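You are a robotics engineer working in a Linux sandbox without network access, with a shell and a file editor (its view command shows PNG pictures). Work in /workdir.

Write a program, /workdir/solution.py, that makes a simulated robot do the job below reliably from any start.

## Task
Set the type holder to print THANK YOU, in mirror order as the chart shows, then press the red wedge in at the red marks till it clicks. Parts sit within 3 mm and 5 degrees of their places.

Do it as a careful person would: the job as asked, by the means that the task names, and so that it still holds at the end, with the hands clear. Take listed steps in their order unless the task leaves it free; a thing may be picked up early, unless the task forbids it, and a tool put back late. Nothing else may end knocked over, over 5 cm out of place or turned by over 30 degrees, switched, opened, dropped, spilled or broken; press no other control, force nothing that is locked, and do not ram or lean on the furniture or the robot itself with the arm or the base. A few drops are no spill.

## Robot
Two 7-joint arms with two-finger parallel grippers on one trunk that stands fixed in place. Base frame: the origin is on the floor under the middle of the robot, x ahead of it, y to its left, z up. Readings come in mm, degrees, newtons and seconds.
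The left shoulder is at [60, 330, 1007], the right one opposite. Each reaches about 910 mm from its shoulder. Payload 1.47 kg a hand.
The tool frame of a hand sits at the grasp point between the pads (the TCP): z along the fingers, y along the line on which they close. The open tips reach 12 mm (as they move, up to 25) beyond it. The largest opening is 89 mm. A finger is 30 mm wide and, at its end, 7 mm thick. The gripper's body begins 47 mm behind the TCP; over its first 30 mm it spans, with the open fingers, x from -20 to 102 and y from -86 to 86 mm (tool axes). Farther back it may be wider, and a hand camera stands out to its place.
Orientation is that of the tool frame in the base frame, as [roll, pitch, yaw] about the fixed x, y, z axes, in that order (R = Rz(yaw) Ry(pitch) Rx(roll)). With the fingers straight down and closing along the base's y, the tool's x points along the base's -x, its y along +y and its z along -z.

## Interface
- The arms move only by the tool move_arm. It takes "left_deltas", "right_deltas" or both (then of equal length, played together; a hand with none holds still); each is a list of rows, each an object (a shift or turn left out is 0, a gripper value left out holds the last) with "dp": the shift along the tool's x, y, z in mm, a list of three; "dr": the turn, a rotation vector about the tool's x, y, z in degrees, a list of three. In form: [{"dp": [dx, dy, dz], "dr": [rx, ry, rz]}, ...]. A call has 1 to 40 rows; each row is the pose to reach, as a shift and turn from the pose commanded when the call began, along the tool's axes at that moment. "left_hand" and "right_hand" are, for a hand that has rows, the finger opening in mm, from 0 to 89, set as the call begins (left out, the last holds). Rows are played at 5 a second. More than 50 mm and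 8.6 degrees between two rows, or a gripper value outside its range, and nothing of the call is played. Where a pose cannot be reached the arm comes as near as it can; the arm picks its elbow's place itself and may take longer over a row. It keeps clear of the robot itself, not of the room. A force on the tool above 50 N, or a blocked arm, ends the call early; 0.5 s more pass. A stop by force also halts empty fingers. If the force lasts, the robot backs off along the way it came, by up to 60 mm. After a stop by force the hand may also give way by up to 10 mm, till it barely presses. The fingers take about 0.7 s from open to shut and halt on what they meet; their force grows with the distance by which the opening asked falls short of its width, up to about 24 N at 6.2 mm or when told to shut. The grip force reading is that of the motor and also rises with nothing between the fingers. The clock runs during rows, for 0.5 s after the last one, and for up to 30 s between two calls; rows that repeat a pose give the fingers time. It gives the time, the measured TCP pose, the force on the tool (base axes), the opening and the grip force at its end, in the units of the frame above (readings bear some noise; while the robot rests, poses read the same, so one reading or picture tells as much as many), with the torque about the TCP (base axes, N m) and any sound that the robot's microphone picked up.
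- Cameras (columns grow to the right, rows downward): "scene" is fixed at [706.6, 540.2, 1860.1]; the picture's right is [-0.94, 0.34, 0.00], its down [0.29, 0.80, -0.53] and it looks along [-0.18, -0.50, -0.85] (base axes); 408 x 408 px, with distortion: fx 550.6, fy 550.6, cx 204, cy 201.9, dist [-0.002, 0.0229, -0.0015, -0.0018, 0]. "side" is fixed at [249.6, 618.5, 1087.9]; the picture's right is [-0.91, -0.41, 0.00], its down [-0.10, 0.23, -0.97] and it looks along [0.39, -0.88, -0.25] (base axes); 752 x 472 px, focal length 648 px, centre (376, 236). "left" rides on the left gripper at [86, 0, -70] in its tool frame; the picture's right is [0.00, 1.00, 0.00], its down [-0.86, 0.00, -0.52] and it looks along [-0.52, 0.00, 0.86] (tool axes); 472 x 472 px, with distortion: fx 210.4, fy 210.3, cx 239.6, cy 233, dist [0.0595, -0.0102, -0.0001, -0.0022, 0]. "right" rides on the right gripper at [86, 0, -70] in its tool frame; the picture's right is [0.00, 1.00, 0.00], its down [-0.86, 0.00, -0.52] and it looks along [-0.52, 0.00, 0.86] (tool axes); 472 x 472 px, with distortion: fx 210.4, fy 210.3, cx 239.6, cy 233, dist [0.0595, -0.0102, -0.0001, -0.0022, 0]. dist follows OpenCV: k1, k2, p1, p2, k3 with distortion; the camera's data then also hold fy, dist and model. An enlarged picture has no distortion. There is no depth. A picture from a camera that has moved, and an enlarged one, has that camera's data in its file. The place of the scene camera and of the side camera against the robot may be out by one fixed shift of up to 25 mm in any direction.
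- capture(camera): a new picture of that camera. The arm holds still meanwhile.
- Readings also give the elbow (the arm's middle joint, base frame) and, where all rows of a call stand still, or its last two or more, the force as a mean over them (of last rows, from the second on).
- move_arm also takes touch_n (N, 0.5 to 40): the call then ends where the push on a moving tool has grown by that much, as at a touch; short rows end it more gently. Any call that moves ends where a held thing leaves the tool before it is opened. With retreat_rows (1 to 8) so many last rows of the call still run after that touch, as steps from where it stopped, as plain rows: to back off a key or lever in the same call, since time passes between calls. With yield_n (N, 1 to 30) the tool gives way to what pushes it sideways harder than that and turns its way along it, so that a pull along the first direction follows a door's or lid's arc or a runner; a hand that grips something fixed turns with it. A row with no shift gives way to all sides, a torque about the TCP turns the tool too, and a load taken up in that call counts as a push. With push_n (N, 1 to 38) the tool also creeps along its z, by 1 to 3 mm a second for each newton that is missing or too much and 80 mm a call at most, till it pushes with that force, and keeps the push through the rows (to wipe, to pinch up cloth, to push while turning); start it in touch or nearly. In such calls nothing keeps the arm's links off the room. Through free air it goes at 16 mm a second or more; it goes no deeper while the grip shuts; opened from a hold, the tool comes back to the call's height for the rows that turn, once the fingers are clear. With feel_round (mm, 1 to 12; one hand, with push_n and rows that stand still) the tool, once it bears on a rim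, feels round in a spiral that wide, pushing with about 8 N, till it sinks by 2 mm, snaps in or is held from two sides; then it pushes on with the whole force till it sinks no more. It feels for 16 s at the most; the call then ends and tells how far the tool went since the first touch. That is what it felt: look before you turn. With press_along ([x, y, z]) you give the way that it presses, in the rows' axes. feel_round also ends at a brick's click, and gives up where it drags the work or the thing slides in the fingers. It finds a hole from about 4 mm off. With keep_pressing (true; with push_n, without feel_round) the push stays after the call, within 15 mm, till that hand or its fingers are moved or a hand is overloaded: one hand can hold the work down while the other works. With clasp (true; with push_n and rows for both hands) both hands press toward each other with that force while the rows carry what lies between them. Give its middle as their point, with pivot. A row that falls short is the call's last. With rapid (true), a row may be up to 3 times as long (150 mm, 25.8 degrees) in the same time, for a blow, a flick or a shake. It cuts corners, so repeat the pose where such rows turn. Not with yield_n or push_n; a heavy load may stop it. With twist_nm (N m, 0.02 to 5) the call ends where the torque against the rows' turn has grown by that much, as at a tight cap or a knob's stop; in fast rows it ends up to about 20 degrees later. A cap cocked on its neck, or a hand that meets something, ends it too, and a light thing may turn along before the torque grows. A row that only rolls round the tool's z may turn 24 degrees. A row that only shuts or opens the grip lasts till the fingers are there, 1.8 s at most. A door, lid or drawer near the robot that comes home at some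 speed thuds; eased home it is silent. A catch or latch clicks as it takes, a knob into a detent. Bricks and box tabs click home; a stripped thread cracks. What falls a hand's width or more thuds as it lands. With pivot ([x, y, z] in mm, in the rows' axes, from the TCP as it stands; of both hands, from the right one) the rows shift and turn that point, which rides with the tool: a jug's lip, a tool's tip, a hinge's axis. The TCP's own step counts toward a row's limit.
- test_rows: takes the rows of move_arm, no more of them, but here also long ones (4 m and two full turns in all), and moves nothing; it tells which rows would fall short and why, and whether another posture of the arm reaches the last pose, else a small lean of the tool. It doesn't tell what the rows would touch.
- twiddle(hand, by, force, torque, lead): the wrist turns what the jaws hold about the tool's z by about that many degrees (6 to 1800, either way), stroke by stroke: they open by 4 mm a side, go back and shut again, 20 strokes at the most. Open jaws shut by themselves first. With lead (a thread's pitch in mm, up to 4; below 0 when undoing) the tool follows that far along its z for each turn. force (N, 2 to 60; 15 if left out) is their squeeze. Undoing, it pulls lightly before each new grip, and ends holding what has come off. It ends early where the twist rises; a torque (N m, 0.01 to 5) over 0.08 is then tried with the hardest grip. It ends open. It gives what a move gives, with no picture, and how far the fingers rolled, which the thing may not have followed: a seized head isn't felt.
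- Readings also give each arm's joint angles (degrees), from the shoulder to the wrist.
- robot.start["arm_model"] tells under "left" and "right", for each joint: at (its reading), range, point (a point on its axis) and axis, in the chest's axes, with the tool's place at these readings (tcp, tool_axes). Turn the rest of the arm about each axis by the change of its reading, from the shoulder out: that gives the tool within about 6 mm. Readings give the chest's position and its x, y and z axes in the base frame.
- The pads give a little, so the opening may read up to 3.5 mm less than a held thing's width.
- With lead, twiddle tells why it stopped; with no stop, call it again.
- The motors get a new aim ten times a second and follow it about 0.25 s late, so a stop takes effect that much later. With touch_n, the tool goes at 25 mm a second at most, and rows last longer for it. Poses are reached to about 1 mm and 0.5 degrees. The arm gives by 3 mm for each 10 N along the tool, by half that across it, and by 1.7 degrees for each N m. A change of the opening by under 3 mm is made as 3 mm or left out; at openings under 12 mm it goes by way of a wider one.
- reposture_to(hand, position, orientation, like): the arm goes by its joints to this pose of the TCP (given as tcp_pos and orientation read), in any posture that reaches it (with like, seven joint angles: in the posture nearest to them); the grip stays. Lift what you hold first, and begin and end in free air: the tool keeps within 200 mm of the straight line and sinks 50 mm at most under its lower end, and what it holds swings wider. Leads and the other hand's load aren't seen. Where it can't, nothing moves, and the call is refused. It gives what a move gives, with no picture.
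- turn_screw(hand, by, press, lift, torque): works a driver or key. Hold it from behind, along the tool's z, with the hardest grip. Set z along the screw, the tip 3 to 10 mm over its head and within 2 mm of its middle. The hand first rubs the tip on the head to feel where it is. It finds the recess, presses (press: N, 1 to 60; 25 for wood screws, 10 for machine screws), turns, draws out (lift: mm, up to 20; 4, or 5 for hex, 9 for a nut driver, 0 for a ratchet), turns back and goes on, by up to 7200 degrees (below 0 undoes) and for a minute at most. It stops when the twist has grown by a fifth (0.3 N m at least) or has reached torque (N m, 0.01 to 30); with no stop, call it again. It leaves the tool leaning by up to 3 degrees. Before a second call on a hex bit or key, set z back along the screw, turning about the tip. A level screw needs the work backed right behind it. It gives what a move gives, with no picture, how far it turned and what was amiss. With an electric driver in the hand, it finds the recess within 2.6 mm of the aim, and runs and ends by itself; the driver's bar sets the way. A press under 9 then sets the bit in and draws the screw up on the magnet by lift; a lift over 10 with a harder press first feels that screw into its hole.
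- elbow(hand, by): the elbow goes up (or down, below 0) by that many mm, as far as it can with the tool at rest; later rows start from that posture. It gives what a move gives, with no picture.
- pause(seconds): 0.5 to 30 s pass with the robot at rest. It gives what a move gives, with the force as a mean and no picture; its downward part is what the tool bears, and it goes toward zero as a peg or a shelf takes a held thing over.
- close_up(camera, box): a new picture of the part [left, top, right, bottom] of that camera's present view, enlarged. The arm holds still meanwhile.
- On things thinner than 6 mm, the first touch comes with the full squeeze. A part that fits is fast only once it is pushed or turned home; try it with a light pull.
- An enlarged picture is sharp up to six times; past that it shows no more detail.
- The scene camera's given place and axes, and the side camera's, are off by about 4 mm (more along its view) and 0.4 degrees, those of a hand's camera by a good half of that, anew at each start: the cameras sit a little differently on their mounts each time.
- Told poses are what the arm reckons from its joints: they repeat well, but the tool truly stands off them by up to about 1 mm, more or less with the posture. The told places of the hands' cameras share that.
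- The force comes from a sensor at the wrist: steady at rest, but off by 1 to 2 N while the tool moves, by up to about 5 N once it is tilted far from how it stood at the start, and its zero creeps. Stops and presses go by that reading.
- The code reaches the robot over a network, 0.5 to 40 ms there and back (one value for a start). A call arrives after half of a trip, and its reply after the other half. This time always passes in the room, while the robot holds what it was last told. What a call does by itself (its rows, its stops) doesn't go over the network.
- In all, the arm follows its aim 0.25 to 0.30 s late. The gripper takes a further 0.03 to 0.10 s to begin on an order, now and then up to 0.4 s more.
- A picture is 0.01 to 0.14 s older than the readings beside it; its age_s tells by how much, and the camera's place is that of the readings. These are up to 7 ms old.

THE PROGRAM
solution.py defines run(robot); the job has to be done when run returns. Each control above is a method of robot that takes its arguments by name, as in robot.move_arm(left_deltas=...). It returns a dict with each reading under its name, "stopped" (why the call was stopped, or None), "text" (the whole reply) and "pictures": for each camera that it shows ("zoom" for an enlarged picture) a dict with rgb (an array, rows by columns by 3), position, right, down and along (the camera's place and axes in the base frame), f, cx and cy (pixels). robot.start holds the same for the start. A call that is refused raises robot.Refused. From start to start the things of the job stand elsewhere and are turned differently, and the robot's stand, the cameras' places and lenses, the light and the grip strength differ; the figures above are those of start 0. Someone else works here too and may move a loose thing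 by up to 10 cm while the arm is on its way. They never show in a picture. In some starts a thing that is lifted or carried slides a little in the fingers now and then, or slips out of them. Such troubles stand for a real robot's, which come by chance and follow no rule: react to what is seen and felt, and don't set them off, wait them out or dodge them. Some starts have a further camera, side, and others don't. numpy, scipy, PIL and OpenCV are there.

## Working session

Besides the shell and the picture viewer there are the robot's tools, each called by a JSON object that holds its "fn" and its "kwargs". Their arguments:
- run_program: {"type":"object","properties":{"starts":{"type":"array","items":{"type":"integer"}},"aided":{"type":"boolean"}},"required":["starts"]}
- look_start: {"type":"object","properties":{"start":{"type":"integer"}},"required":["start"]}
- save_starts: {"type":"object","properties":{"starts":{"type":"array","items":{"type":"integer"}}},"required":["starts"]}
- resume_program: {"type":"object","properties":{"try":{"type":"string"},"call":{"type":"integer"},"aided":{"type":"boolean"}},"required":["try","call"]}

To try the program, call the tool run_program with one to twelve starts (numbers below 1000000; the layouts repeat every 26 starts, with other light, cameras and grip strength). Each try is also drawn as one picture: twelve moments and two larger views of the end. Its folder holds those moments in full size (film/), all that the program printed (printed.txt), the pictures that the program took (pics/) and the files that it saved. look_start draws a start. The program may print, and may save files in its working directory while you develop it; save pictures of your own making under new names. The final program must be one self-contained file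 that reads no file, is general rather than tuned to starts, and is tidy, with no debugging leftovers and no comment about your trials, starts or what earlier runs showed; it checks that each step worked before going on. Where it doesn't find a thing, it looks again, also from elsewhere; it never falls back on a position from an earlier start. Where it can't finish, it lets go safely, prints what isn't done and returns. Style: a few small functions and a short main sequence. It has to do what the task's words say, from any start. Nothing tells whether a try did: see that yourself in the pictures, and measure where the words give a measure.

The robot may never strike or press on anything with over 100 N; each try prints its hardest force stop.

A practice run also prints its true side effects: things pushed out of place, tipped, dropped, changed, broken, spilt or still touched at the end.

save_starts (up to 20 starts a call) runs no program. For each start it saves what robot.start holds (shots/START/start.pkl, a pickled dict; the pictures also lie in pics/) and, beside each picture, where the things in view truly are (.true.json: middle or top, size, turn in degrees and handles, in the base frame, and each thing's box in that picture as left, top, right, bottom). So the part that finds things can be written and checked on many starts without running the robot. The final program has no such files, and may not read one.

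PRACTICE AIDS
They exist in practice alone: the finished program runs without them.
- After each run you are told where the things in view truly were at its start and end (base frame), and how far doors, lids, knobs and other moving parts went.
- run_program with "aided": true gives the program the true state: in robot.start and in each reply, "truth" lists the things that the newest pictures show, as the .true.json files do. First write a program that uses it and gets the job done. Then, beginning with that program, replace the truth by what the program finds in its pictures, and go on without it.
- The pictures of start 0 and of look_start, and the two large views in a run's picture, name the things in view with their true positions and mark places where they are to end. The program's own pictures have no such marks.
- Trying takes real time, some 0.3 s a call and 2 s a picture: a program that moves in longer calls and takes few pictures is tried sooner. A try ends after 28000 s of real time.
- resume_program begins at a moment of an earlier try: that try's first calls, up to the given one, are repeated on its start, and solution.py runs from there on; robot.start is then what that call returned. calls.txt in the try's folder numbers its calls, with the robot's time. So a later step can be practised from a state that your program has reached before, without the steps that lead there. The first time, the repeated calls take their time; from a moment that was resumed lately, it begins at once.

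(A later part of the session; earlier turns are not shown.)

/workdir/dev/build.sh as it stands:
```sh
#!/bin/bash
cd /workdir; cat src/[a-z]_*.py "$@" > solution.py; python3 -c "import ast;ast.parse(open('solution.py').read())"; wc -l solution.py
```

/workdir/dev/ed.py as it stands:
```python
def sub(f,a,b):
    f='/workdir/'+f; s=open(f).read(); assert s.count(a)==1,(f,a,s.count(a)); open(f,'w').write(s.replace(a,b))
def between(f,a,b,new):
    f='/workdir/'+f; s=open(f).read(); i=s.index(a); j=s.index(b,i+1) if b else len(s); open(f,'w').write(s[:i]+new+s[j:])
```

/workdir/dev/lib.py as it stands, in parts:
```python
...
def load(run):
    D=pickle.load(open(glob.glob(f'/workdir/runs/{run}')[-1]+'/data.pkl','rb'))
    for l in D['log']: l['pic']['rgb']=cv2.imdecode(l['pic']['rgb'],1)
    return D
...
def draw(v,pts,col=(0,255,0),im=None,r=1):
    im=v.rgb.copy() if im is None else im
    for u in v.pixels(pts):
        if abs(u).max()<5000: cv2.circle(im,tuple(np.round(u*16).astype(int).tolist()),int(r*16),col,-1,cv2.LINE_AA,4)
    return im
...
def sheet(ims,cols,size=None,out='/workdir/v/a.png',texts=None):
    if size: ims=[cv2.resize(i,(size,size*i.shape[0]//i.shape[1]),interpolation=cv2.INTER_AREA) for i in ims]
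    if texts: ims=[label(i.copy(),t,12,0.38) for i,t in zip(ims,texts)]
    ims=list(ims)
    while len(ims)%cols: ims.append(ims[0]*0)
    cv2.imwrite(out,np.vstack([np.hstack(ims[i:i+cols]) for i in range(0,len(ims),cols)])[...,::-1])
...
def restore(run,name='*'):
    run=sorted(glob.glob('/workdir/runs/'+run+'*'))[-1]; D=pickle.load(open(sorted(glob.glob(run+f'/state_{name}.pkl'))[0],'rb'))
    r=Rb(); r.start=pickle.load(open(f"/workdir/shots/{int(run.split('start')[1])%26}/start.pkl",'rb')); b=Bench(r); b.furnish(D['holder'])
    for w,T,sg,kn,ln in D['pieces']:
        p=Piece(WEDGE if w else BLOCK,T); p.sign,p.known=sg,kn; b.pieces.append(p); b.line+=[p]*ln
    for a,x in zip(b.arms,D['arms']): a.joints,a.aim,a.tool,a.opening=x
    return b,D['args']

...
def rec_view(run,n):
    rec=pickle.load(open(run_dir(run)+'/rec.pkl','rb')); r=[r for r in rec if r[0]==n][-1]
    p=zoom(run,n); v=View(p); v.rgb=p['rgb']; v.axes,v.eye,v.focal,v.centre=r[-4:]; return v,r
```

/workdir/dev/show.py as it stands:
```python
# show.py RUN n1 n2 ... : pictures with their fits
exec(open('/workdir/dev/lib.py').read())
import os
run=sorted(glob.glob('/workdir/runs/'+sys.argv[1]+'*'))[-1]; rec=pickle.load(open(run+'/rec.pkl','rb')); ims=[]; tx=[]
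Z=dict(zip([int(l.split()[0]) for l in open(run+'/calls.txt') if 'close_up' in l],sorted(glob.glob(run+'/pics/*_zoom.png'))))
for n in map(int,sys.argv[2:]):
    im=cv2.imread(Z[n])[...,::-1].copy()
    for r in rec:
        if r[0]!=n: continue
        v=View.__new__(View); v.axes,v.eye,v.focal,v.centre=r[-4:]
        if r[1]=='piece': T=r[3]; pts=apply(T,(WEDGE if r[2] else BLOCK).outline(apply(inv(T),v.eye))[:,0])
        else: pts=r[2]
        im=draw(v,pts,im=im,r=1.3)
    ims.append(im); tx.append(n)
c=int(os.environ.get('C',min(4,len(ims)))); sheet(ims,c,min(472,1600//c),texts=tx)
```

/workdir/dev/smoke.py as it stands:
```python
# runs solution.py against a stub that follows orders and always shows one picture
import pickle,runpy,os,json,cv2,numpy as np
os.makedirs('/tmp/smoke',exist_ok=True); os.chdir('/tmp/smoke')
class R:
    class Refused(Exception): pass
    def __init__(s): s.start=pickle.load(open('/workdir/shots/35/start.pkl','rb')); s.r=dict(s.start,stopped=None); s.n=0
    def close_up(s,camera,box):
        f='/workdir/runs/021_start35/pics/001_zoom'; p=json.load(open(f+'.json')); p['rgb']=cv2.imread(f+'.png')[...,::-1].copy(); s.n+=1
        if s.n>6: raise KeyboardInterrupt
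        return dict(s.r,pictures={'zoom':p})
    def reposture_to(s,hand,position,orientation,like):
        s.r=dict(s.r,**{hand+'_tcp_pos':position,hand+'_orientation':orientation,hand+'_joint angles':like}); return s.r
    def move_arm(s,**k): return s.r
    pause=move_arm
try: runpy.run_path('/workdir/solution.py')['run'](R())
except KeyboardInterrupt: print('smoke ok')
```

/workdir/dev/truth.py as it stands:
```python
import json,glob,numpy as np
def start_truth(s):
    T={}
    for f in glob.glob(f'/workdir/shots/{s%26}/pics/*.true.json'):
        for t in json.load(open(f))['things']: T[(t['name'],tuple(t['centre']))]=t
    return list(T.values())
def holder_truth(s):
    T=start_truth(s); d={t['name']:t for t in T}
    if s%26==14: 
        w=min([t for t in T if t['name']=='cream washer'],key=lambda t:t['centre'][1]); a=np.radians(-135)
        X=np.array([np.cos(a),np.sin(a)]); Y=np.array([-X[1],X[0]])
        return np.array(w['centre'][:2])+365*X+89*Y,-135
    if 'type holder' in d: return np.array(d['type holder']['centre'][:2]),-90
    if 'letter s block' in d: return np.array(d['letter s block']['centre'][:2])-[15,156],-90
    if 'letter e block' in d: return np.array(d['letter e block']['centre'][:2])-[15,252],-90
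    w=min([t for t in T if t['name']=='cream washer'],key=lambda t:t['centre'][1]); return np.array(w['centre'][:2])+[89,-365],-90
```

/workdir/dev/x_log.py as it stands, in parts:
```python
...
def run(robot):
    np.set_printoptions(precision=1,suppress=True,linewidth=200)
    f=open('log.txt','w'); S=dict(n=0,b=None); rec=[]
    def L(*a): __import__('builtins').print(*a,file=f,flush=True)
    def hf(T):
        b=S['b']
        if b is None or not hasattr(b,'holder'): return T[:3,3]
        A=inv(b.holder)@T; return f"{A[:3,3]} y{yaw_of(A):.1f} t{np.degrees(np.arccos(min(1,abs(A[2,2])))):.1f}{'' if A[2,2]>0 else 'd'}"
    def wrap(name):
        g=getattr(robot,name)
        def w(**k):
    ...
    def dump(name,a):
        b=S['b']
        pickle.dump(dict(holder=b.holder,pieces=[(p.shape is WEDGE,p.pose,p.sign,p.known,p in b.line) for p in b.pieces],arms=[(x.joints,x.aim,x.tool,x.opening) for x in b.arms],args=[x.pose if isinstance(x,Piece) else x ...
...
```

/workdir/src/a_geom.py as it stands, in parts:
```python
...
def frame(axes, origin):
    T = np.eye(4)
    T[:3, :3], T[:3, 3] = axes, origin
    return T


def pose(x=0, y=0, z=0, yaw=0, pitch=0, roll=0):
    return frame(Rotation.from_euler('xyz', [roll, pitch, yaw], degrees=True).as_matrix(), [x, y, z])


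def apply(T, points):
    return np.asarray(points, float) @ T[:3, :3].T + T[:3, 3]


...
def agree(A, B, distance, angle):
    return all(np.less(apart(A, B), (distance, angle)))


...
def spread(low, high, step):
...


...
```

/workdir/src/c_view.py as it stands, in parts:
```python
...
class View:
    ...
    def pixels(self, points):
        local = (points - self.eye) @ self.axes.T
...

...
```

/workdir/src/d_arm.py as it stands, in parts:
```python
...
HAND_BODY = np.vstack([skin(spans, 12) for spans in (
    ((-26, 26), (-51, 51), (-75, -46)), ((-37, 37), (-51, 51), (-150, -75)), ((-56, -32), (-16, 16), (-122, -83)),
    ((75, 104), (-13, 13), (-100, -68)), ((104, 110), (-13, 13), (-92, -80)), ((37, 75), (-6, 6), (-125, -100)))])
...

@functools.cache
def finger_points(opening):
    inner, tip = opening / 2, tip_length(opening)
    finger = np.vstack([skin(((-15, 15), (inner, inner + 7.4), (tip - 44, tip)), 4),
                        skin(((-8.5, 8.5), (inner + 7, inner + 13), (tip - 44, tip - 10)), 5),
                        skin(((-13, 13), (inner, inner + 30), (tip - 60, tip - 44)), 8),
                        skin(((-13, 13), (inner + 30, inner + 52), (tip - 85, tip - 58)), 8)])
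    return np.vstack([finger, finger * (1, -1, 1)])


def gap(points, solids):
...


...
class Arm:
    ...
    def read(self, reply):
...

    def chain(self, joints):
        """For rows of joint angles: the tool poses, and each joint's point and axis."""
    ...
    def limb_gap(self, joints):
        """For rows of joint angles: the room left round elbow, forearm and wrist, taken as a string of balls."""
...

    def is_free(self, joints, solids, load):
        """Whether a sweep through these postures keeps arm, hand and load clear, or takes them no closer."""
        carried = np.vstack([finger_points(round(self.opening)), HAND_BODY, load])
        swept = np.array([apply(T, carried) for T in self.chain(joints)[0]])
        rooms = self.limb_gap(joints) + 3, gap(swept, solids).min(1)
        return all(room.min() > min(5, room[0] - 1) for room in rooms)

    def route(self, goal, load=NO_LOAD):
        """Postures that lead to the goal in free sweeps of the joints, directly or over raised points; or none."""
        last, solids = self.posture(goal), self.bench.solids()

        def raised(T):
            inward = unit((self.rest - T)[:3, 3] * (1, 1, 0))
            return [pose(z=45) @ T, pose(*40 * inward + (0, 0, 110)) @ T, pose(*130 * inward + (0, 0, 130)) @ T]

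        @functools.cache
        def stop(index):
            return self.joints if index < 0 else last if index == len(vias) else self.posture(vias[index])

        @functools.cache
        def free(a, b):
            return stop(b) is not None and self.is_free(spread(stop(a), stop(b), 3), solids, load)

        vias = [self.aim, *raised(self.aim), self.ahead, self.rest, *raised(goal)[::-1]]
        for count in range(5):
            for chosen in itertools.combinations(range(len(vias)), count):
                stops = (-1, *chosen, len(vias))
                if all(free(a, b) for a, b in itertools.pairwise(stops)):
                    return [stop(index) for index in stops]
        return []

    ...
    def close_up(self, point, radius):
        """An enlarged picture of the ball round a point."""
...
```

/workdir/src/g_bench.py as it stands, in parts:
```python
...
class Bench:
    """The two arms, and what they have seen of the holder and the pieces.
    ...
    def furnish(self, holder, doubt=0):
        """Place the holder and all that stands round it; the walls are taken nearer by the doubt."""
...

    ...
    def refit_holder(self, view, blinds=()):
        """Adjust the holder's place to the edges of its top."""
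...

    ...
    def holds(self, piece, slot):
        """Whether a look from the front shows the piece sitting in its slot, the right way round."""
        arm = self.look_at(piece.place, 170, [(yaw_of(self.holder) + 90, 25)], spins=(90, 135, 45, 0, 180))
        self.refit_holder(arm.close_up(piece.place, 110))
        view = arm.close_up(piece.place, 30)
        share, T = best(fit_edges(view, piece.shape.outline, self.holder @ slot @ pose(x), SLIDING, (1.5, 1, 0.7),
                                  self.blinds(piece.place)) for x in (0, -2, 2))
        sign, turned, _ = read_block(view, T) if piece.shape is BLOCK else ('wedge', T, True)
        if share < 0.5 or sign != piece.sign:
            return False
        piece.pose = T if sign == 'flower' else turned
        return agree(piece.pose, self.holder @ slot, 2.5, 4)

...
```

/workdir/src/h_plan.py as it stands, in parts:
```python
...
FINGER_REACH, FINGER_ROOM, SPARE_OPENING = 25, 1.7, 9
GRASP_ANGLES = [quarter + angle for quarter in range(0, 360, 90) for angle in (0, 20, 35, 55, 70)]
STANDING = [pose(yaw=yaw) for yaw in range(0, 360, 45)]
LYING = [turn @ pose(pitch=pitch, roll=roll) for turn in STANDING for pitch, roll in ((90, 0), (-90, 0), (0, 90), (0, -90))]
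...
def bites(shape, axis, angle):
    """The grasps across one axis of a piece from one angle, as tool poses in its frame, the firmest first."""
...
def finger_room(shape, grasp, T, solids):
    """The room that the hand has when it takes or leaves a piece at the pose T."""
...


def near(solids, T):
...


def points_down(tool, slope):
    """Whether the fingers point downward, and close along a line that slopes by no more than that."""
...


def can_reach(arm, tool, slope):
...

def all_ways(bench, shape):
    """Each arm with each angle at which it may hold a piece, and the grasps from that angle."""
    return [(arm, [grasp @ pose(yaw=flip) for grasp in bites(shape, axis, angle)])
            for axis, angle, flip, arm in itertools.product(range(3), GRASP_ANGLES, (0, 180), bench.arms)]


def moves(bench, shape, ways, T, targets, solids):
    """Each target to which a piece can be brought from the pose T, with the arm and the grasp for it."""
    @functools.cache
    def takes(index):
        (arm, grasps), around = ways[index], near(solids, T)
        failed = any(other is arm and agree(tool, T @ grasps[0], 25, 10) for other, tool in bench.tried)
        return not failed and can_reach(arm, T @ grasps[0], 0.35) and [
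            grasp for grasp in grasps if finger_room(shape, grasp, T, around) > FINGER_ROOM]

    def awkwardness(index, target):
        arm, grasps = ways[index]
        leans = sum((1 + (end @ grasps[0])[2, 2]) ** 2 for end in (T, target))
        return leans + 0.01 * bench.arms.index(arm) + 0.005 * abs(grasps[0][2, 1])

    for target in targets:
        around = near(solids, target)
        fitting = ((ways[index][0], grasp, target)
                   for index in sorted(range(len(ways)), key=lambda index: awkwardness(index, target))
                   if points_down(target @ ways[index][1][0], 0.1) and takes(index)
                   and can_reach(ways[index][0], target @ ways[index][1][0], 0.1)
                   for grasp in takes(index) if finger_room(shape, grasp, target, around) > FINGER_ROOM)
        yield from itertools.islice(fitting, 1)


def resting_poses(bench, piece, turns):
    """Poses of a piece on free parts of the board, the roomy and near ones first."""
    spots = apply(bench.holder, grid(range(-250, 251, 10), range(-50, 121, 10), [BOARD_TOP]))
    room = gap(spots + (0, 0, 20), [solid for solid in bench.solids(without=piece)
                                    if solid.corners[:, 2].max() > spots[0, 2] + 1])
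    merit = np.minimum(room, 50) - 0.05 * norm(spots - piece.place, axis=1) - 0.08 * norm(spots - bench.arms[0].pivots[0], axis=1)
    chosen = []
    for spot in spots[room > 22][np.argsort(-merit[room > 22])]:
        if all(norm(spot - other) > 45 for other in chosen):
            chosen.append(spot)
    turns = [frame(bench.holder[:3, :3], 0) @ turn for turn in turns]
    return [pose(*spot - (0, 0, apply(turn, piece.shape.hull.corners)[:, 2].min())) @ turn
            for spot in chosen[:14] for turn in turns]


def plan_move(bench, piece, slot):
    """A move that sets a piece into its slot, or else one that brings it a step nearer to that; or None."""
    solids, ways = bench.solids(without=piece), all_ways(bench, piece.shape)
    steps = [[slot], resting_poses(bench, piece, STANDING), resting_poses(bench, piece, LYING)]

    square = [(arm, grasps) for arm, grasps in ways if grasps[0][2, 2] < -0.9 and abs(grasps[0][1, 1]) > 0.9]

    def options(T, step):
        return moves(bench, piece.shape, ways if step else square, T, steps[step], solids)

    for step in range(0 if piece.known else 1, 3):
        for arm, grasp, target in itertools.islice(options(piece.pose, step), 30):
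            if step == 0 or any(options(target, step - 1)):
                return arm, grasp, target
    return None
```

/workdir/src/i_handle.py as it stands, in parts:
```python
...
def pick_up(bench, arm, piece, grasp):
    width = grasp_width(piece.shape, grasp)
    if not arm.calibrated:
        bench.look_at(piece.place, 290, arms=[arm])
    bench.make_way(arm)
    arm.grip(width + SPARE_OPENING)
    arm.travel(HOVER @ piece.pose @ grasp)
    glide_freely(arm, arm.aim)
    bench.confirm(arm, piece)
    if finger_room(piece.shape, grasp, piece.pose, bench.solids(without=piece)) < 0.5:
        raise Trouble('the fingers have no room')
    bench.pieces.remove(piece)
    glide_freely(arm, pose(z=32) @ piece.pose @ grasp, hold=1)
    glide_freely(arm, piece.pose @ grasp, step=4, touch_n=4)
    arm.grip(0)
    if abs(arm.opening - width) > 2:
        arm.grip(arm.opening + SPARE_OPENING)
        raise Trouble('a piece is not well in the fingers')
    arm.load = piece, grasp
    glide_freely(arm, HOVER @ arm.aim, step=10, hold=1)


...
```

```bash
cd /workdir; cat > dev/t25.py <<'E'
import glob,re,sys,numpy as np
np.set_printoptions(precision=2,suppress=True,linewidth=170)
R={'ins':[],'hold':[]}; G=[]; Hs=[]; F=[]
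for d in sorted(glob.glob('/workdir/runs/'+sys.argv[1]+'*')):
    L=open(d+'/log.txt').read().split('\n')
    for i,l in enumerate(L):
        v=[float(x) for x in re.findall(r'-?\d+\.?\d*',l)]
        if 'refit_holder' in l and '!!' not in l and v[0]>30:
            k='ins' if 'grasp_seen' in L[i-1] else 'hold'; R[k].append(v[1:5]+v[8:9])
            if abs(v[4])>0.9 or abs(v[8])>0.5 or abs(v[3])>1.5: print(d[14:],k,l)
        if 'grasp_seen' in l:
            G.append(v[1:2]+[np.linalg.norm(v[3:6]),np.linalg.norm(v[6:9])])
        if ' holds ' in l and '!!' not in l: Hs.append(v[1:2]+v[3:5]+v[8:9])
for k in R: print(k,len(R[k])); print(np.percentile(np.abs(R[k]),[0,5,50,95,100],axis=0))
print('grasp'); print(np.percentile(G,[0,5,50,90,95,100],axis=0)); print('holds'); print(np.percentile(Hs,[0,5,50,95,100],axis=0))
E
python3 dev/t25.py 023; python3 dev/show.py 023_start27 422 423
```

```text
023_start27 ins 70   refit_holder 0.72 n 69 d [-2.2 -1.9  0. ] [ 0.   0.  -0.3]
023_start27 hold 186   refit_holder 0.46 n 343 d [ 1.3 -0.3  0. ] [0.  0.  0.8]
023_start27 ins 272   refit_holder 0.59 n 186 d [-1.1  0.2  0. ] [ 0.   0.  -0.8]
023_start27 hold 282   refit_holder 0.48 n 398 d [ 2.8 -0.5  0. ] [0. 0. 1.]
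023_start27 ins 297   refit_holder 0.6 n 205 d [3.5 0.2 0. ] [ 0.   0.  -0.9]
023_start27 hold 307   refit_holder 0.46 n 382 d [-3.4 -0.3  0. ] [0.  0.  1.1]
023_start27 ins 344   refit_holder 0.59 n 179 d [-0.   0.4  0. ] [ 0.   0.  -1.1]
023_start27 hold 354   refit_holder 0.51 n 328 d [-0.1 -0.8  0. ] [0.  0.  1.3]
023_start27 ins 372   refit_holder 0.73 n 219 d [-3.2  0.9  0. ] [ 0.   0.  -1.3]
023_start27 hold 382   refit_holder 0.51 n 314 d [ 3.1 -1.1  0. ] [0.  0.  1.3]
023_start27 ins 397   refit_holder 0.58 n 179 d [-0.   1.1  0. ] [ 0.   0.  -1.3]
023_start27 hold 407   refit_holder 0.49 n 300 d [-0.1 -1.4  0. ] [0.  0.  1.5]
023_start27 ins 423   refit_holder 0.59 n 220 d [-2.1  1.1  0. ] [ 0.   0.  -1.3]
023_start27 hold 462   refit_holder 0.5 n 280 d [ 1.8 -1.5  0. ] [0.  0.  1.5]
023_start27 ins 551   refit_holder 0.6 n 260 d [-2.   1.5  0. ] [ 0.   0.  -1.6]
023_start27 hold 559   refit_holder 0.43 n 264 d [ 1.8 -1.   0. ] [0.  0.  1.2]
023_start28 ins 180   refit_holder 0.86 n 139 d [0.4 1.6 0. ] [ 0.   0.  -0.1]
023_start28 hold 194   refit_holder 0.58 n 280 d [-0.6 -1.6  0. ] [0.  0.  0.1]
023_start28 hold 220   refit_holder 0.44 n 349 d [-0.5 -0.1  0. ] [0.  0.  0.7]
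023_start28 ins 260   refit_holder 0.71 n 183 d [0.2 0.1 0. ] [ 0.   0.  -0.8]
023_start28 hold 270   refit_holder 0.48 n 396 d [ 0.1 -0.3  0. ] [0.  0.  0.8]
023_start31 ins 70   refit_holder 0.77 n 65 d [-0.1 -2.3  0. ] [ 0.   0.  -0.3]
023_start31 hold 80   refit_holder 0.65 n 209 d [-0.1  1.5  0. ] [0.  0.  0.2]
023_start31 ins 96   refit_holder 0.77 n 99 d [-0.1 -1.4  0. ] [ 0.  0. -0.]
023_start31 hold 106   refit_holder 0.64 n 231 d [0.1 1.2 0. ] [0. 0. 0.]
023_start31 ins 156   refit_holder 0.68 n 121 d [-0.3 -1.   0. ] [ 0.  0. -0.]
023_start31 hold 166   refit_holder 0.6 n 253 d [-0.1  1.1  0. ] [0. 0. 0.]
023_start31 ins 183   refit_holder 0.68 n 143 d [-0. -1.  0.] [ 0.   0.  -0.1]
023_start31 hold 193   refit_holder 0.6 n 278 d [-0.   1.2  0. ] [0. 0. 0.]
023_start31 ins 209   refit_holder 0.66 n 163 d [ 0.  -1.1  0. ] [ 0.  0. -0.]
023_start31 hold 276   refit_holder 0.46 n 398 d [1.1 0.3 0. ] [0.  0.  0.8]
023_start31 ins 294   refit_holder 0.67 n 194 d [ 0.  -0.3  0. ] [ 0.   0.  -0.9]
023_start31 hold 304   refit_holder 0.45 n 382 d [-0.2  0.1  0. ] [0. 0. 1.]
023_start31 ins 319   refit_holder 0.62 n 180 d [ 0. -0.  0.] [ 0.   0.  -0.9]
023_start31 hold 329   refit_holder 0.44 n 371 d [0.9 0.3 0. ] [0.  0.  0.6]
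023_start31 ins 367   refit_holder 0.59 n 178 d [ 0.  -0.4  0. ] [ 0.   0.  -0.6]
023_start31 hold 377   refit_holder 0.48 n 381 d [-0.1  0.1  0. ] [0.  0.  0.8]
023_start31 ins 392   refit_holder 0.54 n 179 d [ 0.  -0.1  0. ] [ 0.   0.  -0.8]
023_start31 hold 402   refit_holder 0.49 n 381 d [-0.5  0.1  0. ] [0.  0.  0.7]
023_start31 ins 440   refit_holder 0.56 n 213 d [-0.8 -0.2  0. ] [ 0.   0.  -0.6]
023_start31 hold 450   refit_holder 0.44 n 377 d [ 0.6 -0.3  0. ] [0.  0.  0.7]
023_start31 ins 508   refit_holder 0.59 n 267 d [-1.   0.5  0. ] [ 0.   0.  -0.6]
023_start31 hold 516   refit_holder 0.46 n 371 d [ 1.1 -0.   0. ] [0.  0.  0.6]
023_start33 ins 73   refit_holder 0.55 n 182 d [ 0. -1.  0.] [ 0.   0.  -0.3]
023_start33 hold 318   refit_holder 0.6 n 398 d [ 2.  -0.1  0. ] [0.  0.  0.1]
023_start33 ins 335   refit_holder 0.7 n 211 d [-1.8  0.   0. ] [ 0.   0.  -0.1]
023_start33 hold 345   refit_holder 0.6 n 383 d [1.7 0.4 0. ] [0.  0.  0.1]
023_start33 ins 389   refit_holder 0.6 n 179 d [-0.3 -1.2  0. ] [0.  0.  0.4]
023_start33 hold 399   refit_holder 0.44 n 335 d [ 0.2 -0.4  0. ] [0.  0.  0.9]
023_start33 ins 416   refit_holder 0.67 n 184 d [-0.   1.5  0. ] [ 0.   0.  -1.4]
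023_start34 hold 325   refit_holder 0.44 n 356 d [-0.1 -0.5  0. ] [0.  0.  0.9]
023_start34 ins 340   refit_holder 0.6 n 179 d [-0.   0.3  0. ] [ 0.   0.  -0.9]
023_start34 hold 350   refit_holder 0.49 n 325 d [-0.1 -1.   0. ] [0.  0.  1.2]
023_start34 ins 367   refit_holder 0.65 n 180 d [-0.   1.1  0. ] [ 0.   0.  -1.2]
023_start35 ins 102   refit_holder 0.9 n 97 d [0.5 1.1 0. ] [0.  0.  0.1]
023_start35 hold 112   refit_holder 0.72 n 232 d [-0.5 -1.   0. ] [ 0.   0.  -0.1]
023_start35 ins 161   refit_holder 0.91 n 139 d [0.4 1.2 0. ] [0. 0. 0.]
023_start35 hold 171   refit_holder 0.72 n 280 d [-0.7 -1.2  0. ] [ 0.  0. -0.]
023_start35 ins 188   refit_holder 0.89 n 161 d [0.6 1.4 0. ] [0. 0. 0.]
023_start35 hold 198   refit_holder 0.72 n 344 d [-0.3 -1.3  0. ] [ 0.  0. -0.]
023_start35 ins 239   refit_holder 0.87 n 176 d [-0.  1.  0.] [ 0.  0. -0.]
023_start35 hold 249   refit_holder 0.7 n 382 d [-0.1 -1.1  0. ] [0. 0. 0.]
023_start35 ins 264   refit_holder 0.88 n 176 d [0.  1.1 0. ] [0. 0. 0.]
023_start35 hold 274   refit_holder 0.7 n 361 d [ 0.1 -1.   0. ] [ 0.  0. -0.]
023_start35 ins 289   refit_holder 0.88 n 176 d [0.  1.1 0. ] [0. 0. 0.]
023_start35 hold 299   refit_holder 0.74 n 339 d [-0.2 -1.   0. ] [ 0.   0.  -0.1]
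023_start35 ins 360   refit_holder 0.85 n 174 d [0.  1.1 0. ] [0.  0.  0.1]
023_start35 hold 370   refit_holder 0.76 n 317 d [ 0.3 -1.1  0. ] [ 0.  0. -0.]
023_start35 ins 386   refit_holder 0.83 n 200 d [0.4 1.1 0. ] [0.  0.  0.1]
023_start35 hold 396   refit_holder 0.76 n 292 d [-0.5 -1.2  0. ] [ 0.   0.  -0.1]
023_start35 ins 457   refit_holder 0.75 n 265 d [0.7 1.3 0. ] [0.  0.  0.1]
023_start35 hold 465   refit_holder 0.75 n 265 d [-0.7 -1.1  0. ] [ 0.   0.  -0.2]
023_start55 hold 465   refit_holder 0.72 n 380 d [-1.6 -0.5  0. ] [ 0.   0.  -0.2]
023_start55 ins 530   refit_holder 0.69 n 275 d [1.8 0.2 0. ] [0.  0.  0.2]
023_start55 hold 538   refit_holder 0.72 n 370 d [-2.  -0.2  0. ] [ 0.   0.  -0.2]
ins 90
[[  0.54  33.     0.     0.     0.  ]
 [  0.58  66.8    0.     0.1    0.  ]
 [  0.7  178.     0.4    0.5    0.1 ]
 [  0.89 261.65   1.91   1.45   1.25]
 [  0.95 275.     3.5    2.3    1.6 ]]
hold 89
[[  0.43 209.     0.     0.     0.  ]
 [  0.44 211.     0.1    0.1    0.  ]
 [  0.66 317.     0.5    0.5    0.1 ]
 [  0.77 398.     1.92   1.26   1.2 ]
 [  0.82 398.     3.4    1.6    1.5 ]]
grasp
[[ 0.6   0.2   0.  ]
 [ 0.64  0.36  0.1 ]
 [ 0.77  0.97  0.7 ]
 [ 0.82  2.52  2.75]
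 [ 0.84  2.82  4.8 ]
 [ 0.9   8.25 14.7 ]]
holds
[[ 0.6  -1.8  -0.5  -2.5 ]
 [ 0.65 -1.56 -0.3  -1.3 ]
 [ 0.75 -0.5   0.1  -0.4 ]
 [ 0.82  0.2   0.82  1.26]
 [ 0.86  0.5   1.3   4.1 ]]
```

```bash
cd /workdir; export OMP_NUM_THREADS=1; cat > dev/t26.py <<'E'
exec(open('/workdir/dev/lib.py').read())
ims=[]
for run,n in (('023_start27',407),('023_start27',423),('023_start35',264),('023_start35',274)):
    v,r=rec_view(run,n); big=cv2.resize(v.rgb,None,fx=2,fy=2,interpolation=cv2.INTER_CUBIC); v.focal*=2; v.centre=v.centre*2+0.5
    im=draw(v,r[2],im=big,r=0.8); u=v.pixels(r[2]); c=int(np.clip(u[:,1].mean()-250,0,444)); ims.append(im[c:c+500])
sheet(ims,2,800)
E
python3 dev/t26.py
```

```text
(no output)
```

View /workdir/v/a.png

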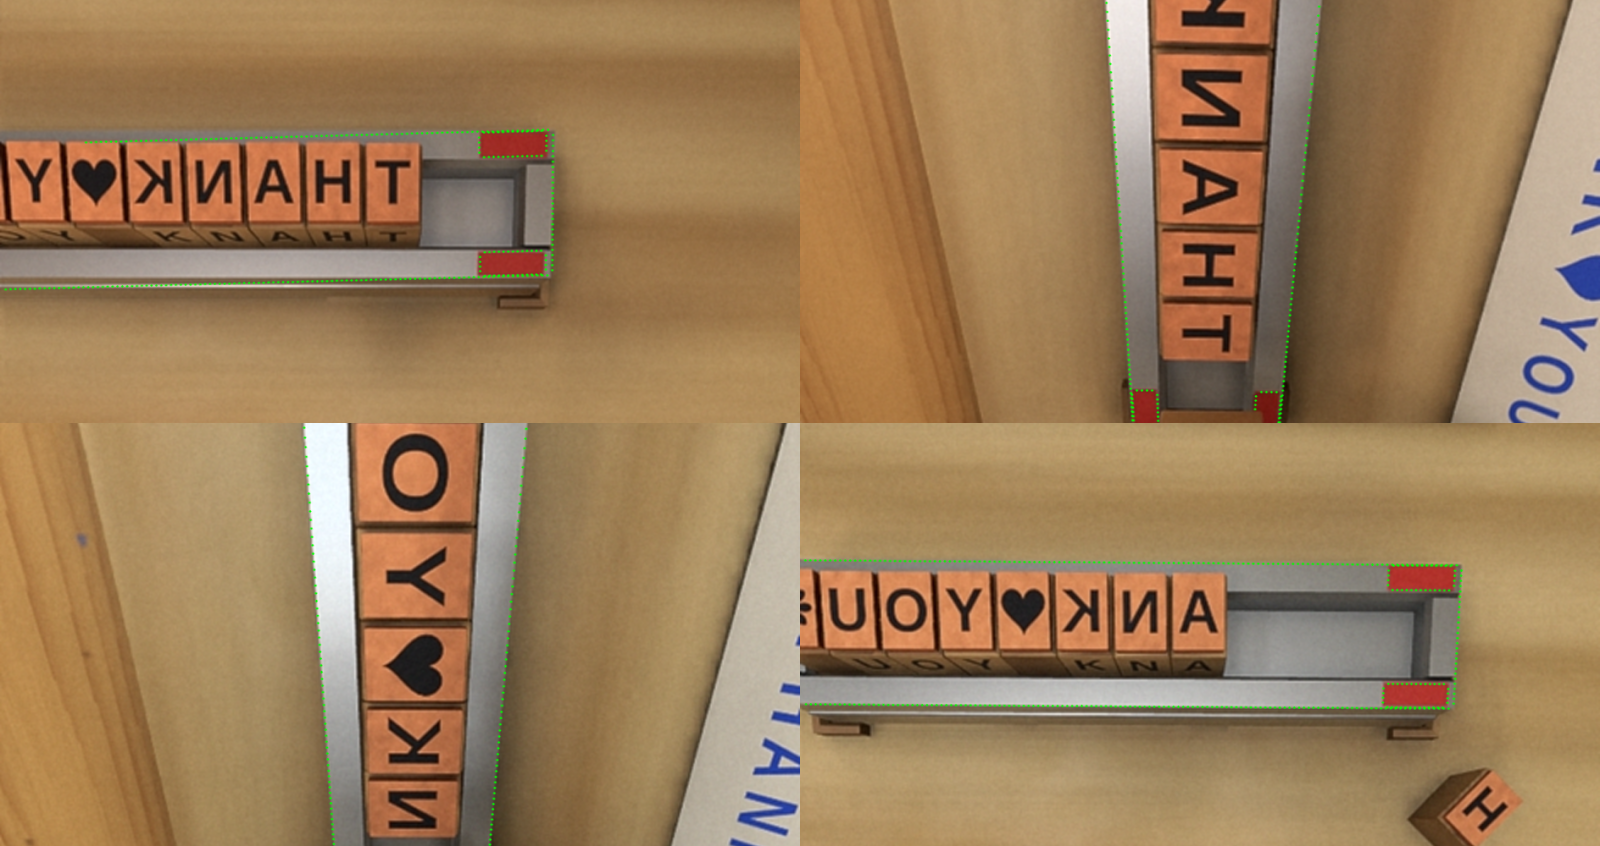

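```bash
cd /workdir; export OMP_NUM_THREADS=1; python3 - <<'E'
exec(open('dev/ed.py').read())
sub('src/g_bench.py',"        self.refit_holder(arm.close_up(piece.place, 110))\n","")
sub('src/g_bench.py',"return agree(piece.pose, self.holder @ slot, 2.5, 4)","return agree(piece.pose, self.holder @ slot, 3.5, 5)")
between('src/d_arm.py',"    def is_free(","    def route(",'''    def rooms(self, joints, solids, load):
        """For rows of joint angles: the room left round the arm, and that round the hand and its load."""
        carried = np.vstack([finger_points(round(self.opening)), HAND_BODY, load])
        swept = np.array([apply(T, carried) for T in self.chain(joints)[0]])
        return np.array([self.limb_gap(joints) + 3, gap(swept, solids).min(1)])

''')
sub('src/d_arm.py','''        @functools.cache
        def free(a, b):
            return stop(b) is not None and self.is_free(spread(stop(a), stop(b), 3), solids, load)
''','''        @functools.cache
        def free(a, b):
            """A sweep keeps 5 mm clear, or comes no closer than it is at its start or at the goal."""
            if stop(b) is None:
                return False
            rooms = self.rooms(spread(stop(a), stop(b), 3), solids, load)
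            needed = np.clip(rooms[:, -1] - 1, 0.5, 5) if b == len(vias) else 5
            return all(rooms.min(1) > np.minimum(needed, rooms[:, 0] - 1))
''')
sub('src/d_arm.py',"        for count in range(5):\n            for chosen","        for count in range(0 if last is None else 5):\n            for chosen")
between('src/h_plan.py',"def all_ways(","def resting_poses(",'''def all_ways(bench, shape):
    """Each arm with each angle at which it may hold a piece, and the grasps from that angle."""
    return [(arm, [grasp @ pose(yaw=flip) for grasp in bites(shape, axis, angle)])
            for axis, angle, flip, arm in itertools.product(range(3), GRASP_ANGLES, (0, 180), bench.arms)]


def moves(bench, shape, ways, T, targets, solids):
    """Each target to which a piece can be brought from the pose T, with the arm and the grasp for it."""
    @functools.cache
    def takes(index):
        (arm, grasps), around = ways[index], near(solids, T)
        failed = any(other is arm and agree(tool, T @ grasps[0], 25, 10) for other, tool in bench.tried)
        return not failed and can_reach(arm, T @ grasps[0], 0.35) and [
            grasp for grasp in grasps if finger_room(shape, grasp, T, around) > FINGER_ROOM]

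    def leaves(index, target):
        (arm, grasps), around = ways[index], near(solids, target)
        if points_down(target @ grasps[0], 0.1) and takes(index) and can_reach(arm, target @ grasps[0], 0.1):
            for grasp in takes(index):
                if (finger_room(shape, grasp, target, around) > FINGER_ROOM
                        and can_reach(arm, T @ grasp, 0.35) and can_reach(arm, target @ grasp, 0.1)):
                    return arm, grasp, target
        return None

    def awkwardness(index, target):
        arm, grasps = ways[index]
        leans = sum((1 + (end @ grasps[0])[2, 2]) ** 2 for end in (T, target))
        return leans + 0.01 * bench.arms.index(arm) + 0.005 * abs(grasps[0][2, 1])

    downward = [index for index, (_, grasps) in enumerate(ways) if points_down(T @ grasps[0], 0.35)]
    for target in targets:
        ranked = sorted(downward, key=lambda index: awkwardness(index, target))
        yield from itertools.islice(filter(None, (leaves(index, target) for index in ranked)), 1)


''')
between('src/h_plan.py',"def plan_move(",None,'''def plan_move(bench, piece, slot):
    """A move that sets a piece into its slot, or else one that brings it a step nearer to that; or None.

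    The steps lead from lying to standing to the slot. Where no square grasp has room, a skewed one is taken.
    """
    solids, ways = bench.solids(without=piece), all_ways(bench, piece.shape)
    steps = [[slot], resting_poses(bench, piece, STANDING), resting_poses(bench, piece, LYING)]
    steep = [(arm, grasps) for arm, grasps in ways if grasps[0][2, 2] < -0.9 and abs(grasps[0][1, 1]) > 0.9]

    def options(T, step, skew=0):
        twist = frame(Rotation.from_rotvec(skew * T[2, :3], degrees=True).as_matrix(), 0)
        skewed = [(arm, twist @ grasps) for arm, grasps in (ways if step else steep)]
        return moves(bench, piece.shape, skewed, T, steps[step], solids)

    for skew in (0, 15, -15, 30, -30):
        for step in range(0 if piece.known and not skew else 1, 3):
            for arm, grasp, target in itertools.islice(options(piece.pose, step, skew), 30):
                if step == 0 or any(options(target, step - 1)):
                    return arm, grasp, target
    return None
''')
sub('src/i_handle.py',"    if abs(arm.opening - width) > 2:\n","    if not piece.shape.size[abs(grasp[:3, 1]).argmax()] - 2 < arm.opening < width + 2:\n")
sub('dev/x_log.py',"    f=open('log.txt','w');","    pickle.dump({k:v for k,v in robot.start.items() if k!='pictures'},open('start.pkl','wb'))\n    f=open('log.txt','w');")
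sub('dev/lib.py',"""r.start=pickle.load(open(f"/workdir/shots/{int(run.split('start')[1])%26}/start.pkl",'rb')); b=Bench(r); b.furnish(D""","""r.start=pickle.load(open((glob.glob(run+'/start.pkl')+[f"/workdir/shots/{int(run.split('start')[1])%26}/start.pkl"])[0],'rb')); b=Bench(r); b.furnish(D""")
E
cat > dev/plan1.py <<'E'
exec(open('/workdir/dev/lib.py').read())
b,a=restore(sys.argv[1],sys.argv[2]); p=min(b.pieces,key=lambda p:norm(p.pose-a[0])); t=time.time(); r=plan_move(b,p,a[1])
print(round(time.time()-t,1),r and (r[0].side,(inv(b.holder)@p.pose@r[1])[:3,1:3].T.round(2).tolist(),r[1][:3,1],(inv(b.holder)@r[2])[:3,3]))
E
python3 dev/plan1.py 023_start28 278_noplan; python3 dev/plan1.py 023_start34 379_noplan
```

```text
5.4 ('right', [[-0.08, 1.0, -0.0], [0.34, 0.03, -0.94]], array([-0.97, -0.26, -0.  ]), array([250. , -50. , -10.6]))
5.8 ('right', [[0.0, 1.0, -0.0], [0.34, -0.0, -0.94]], array([ 0.26, -0.97, -0.  ]), array([250. , -50. , -10.6]))
```

```bash
cd /workdir; bash dev/build.sh dev/x_log.py; python3 dev/smoke.py
```

```text
1215 solution.py
smoke ok
```

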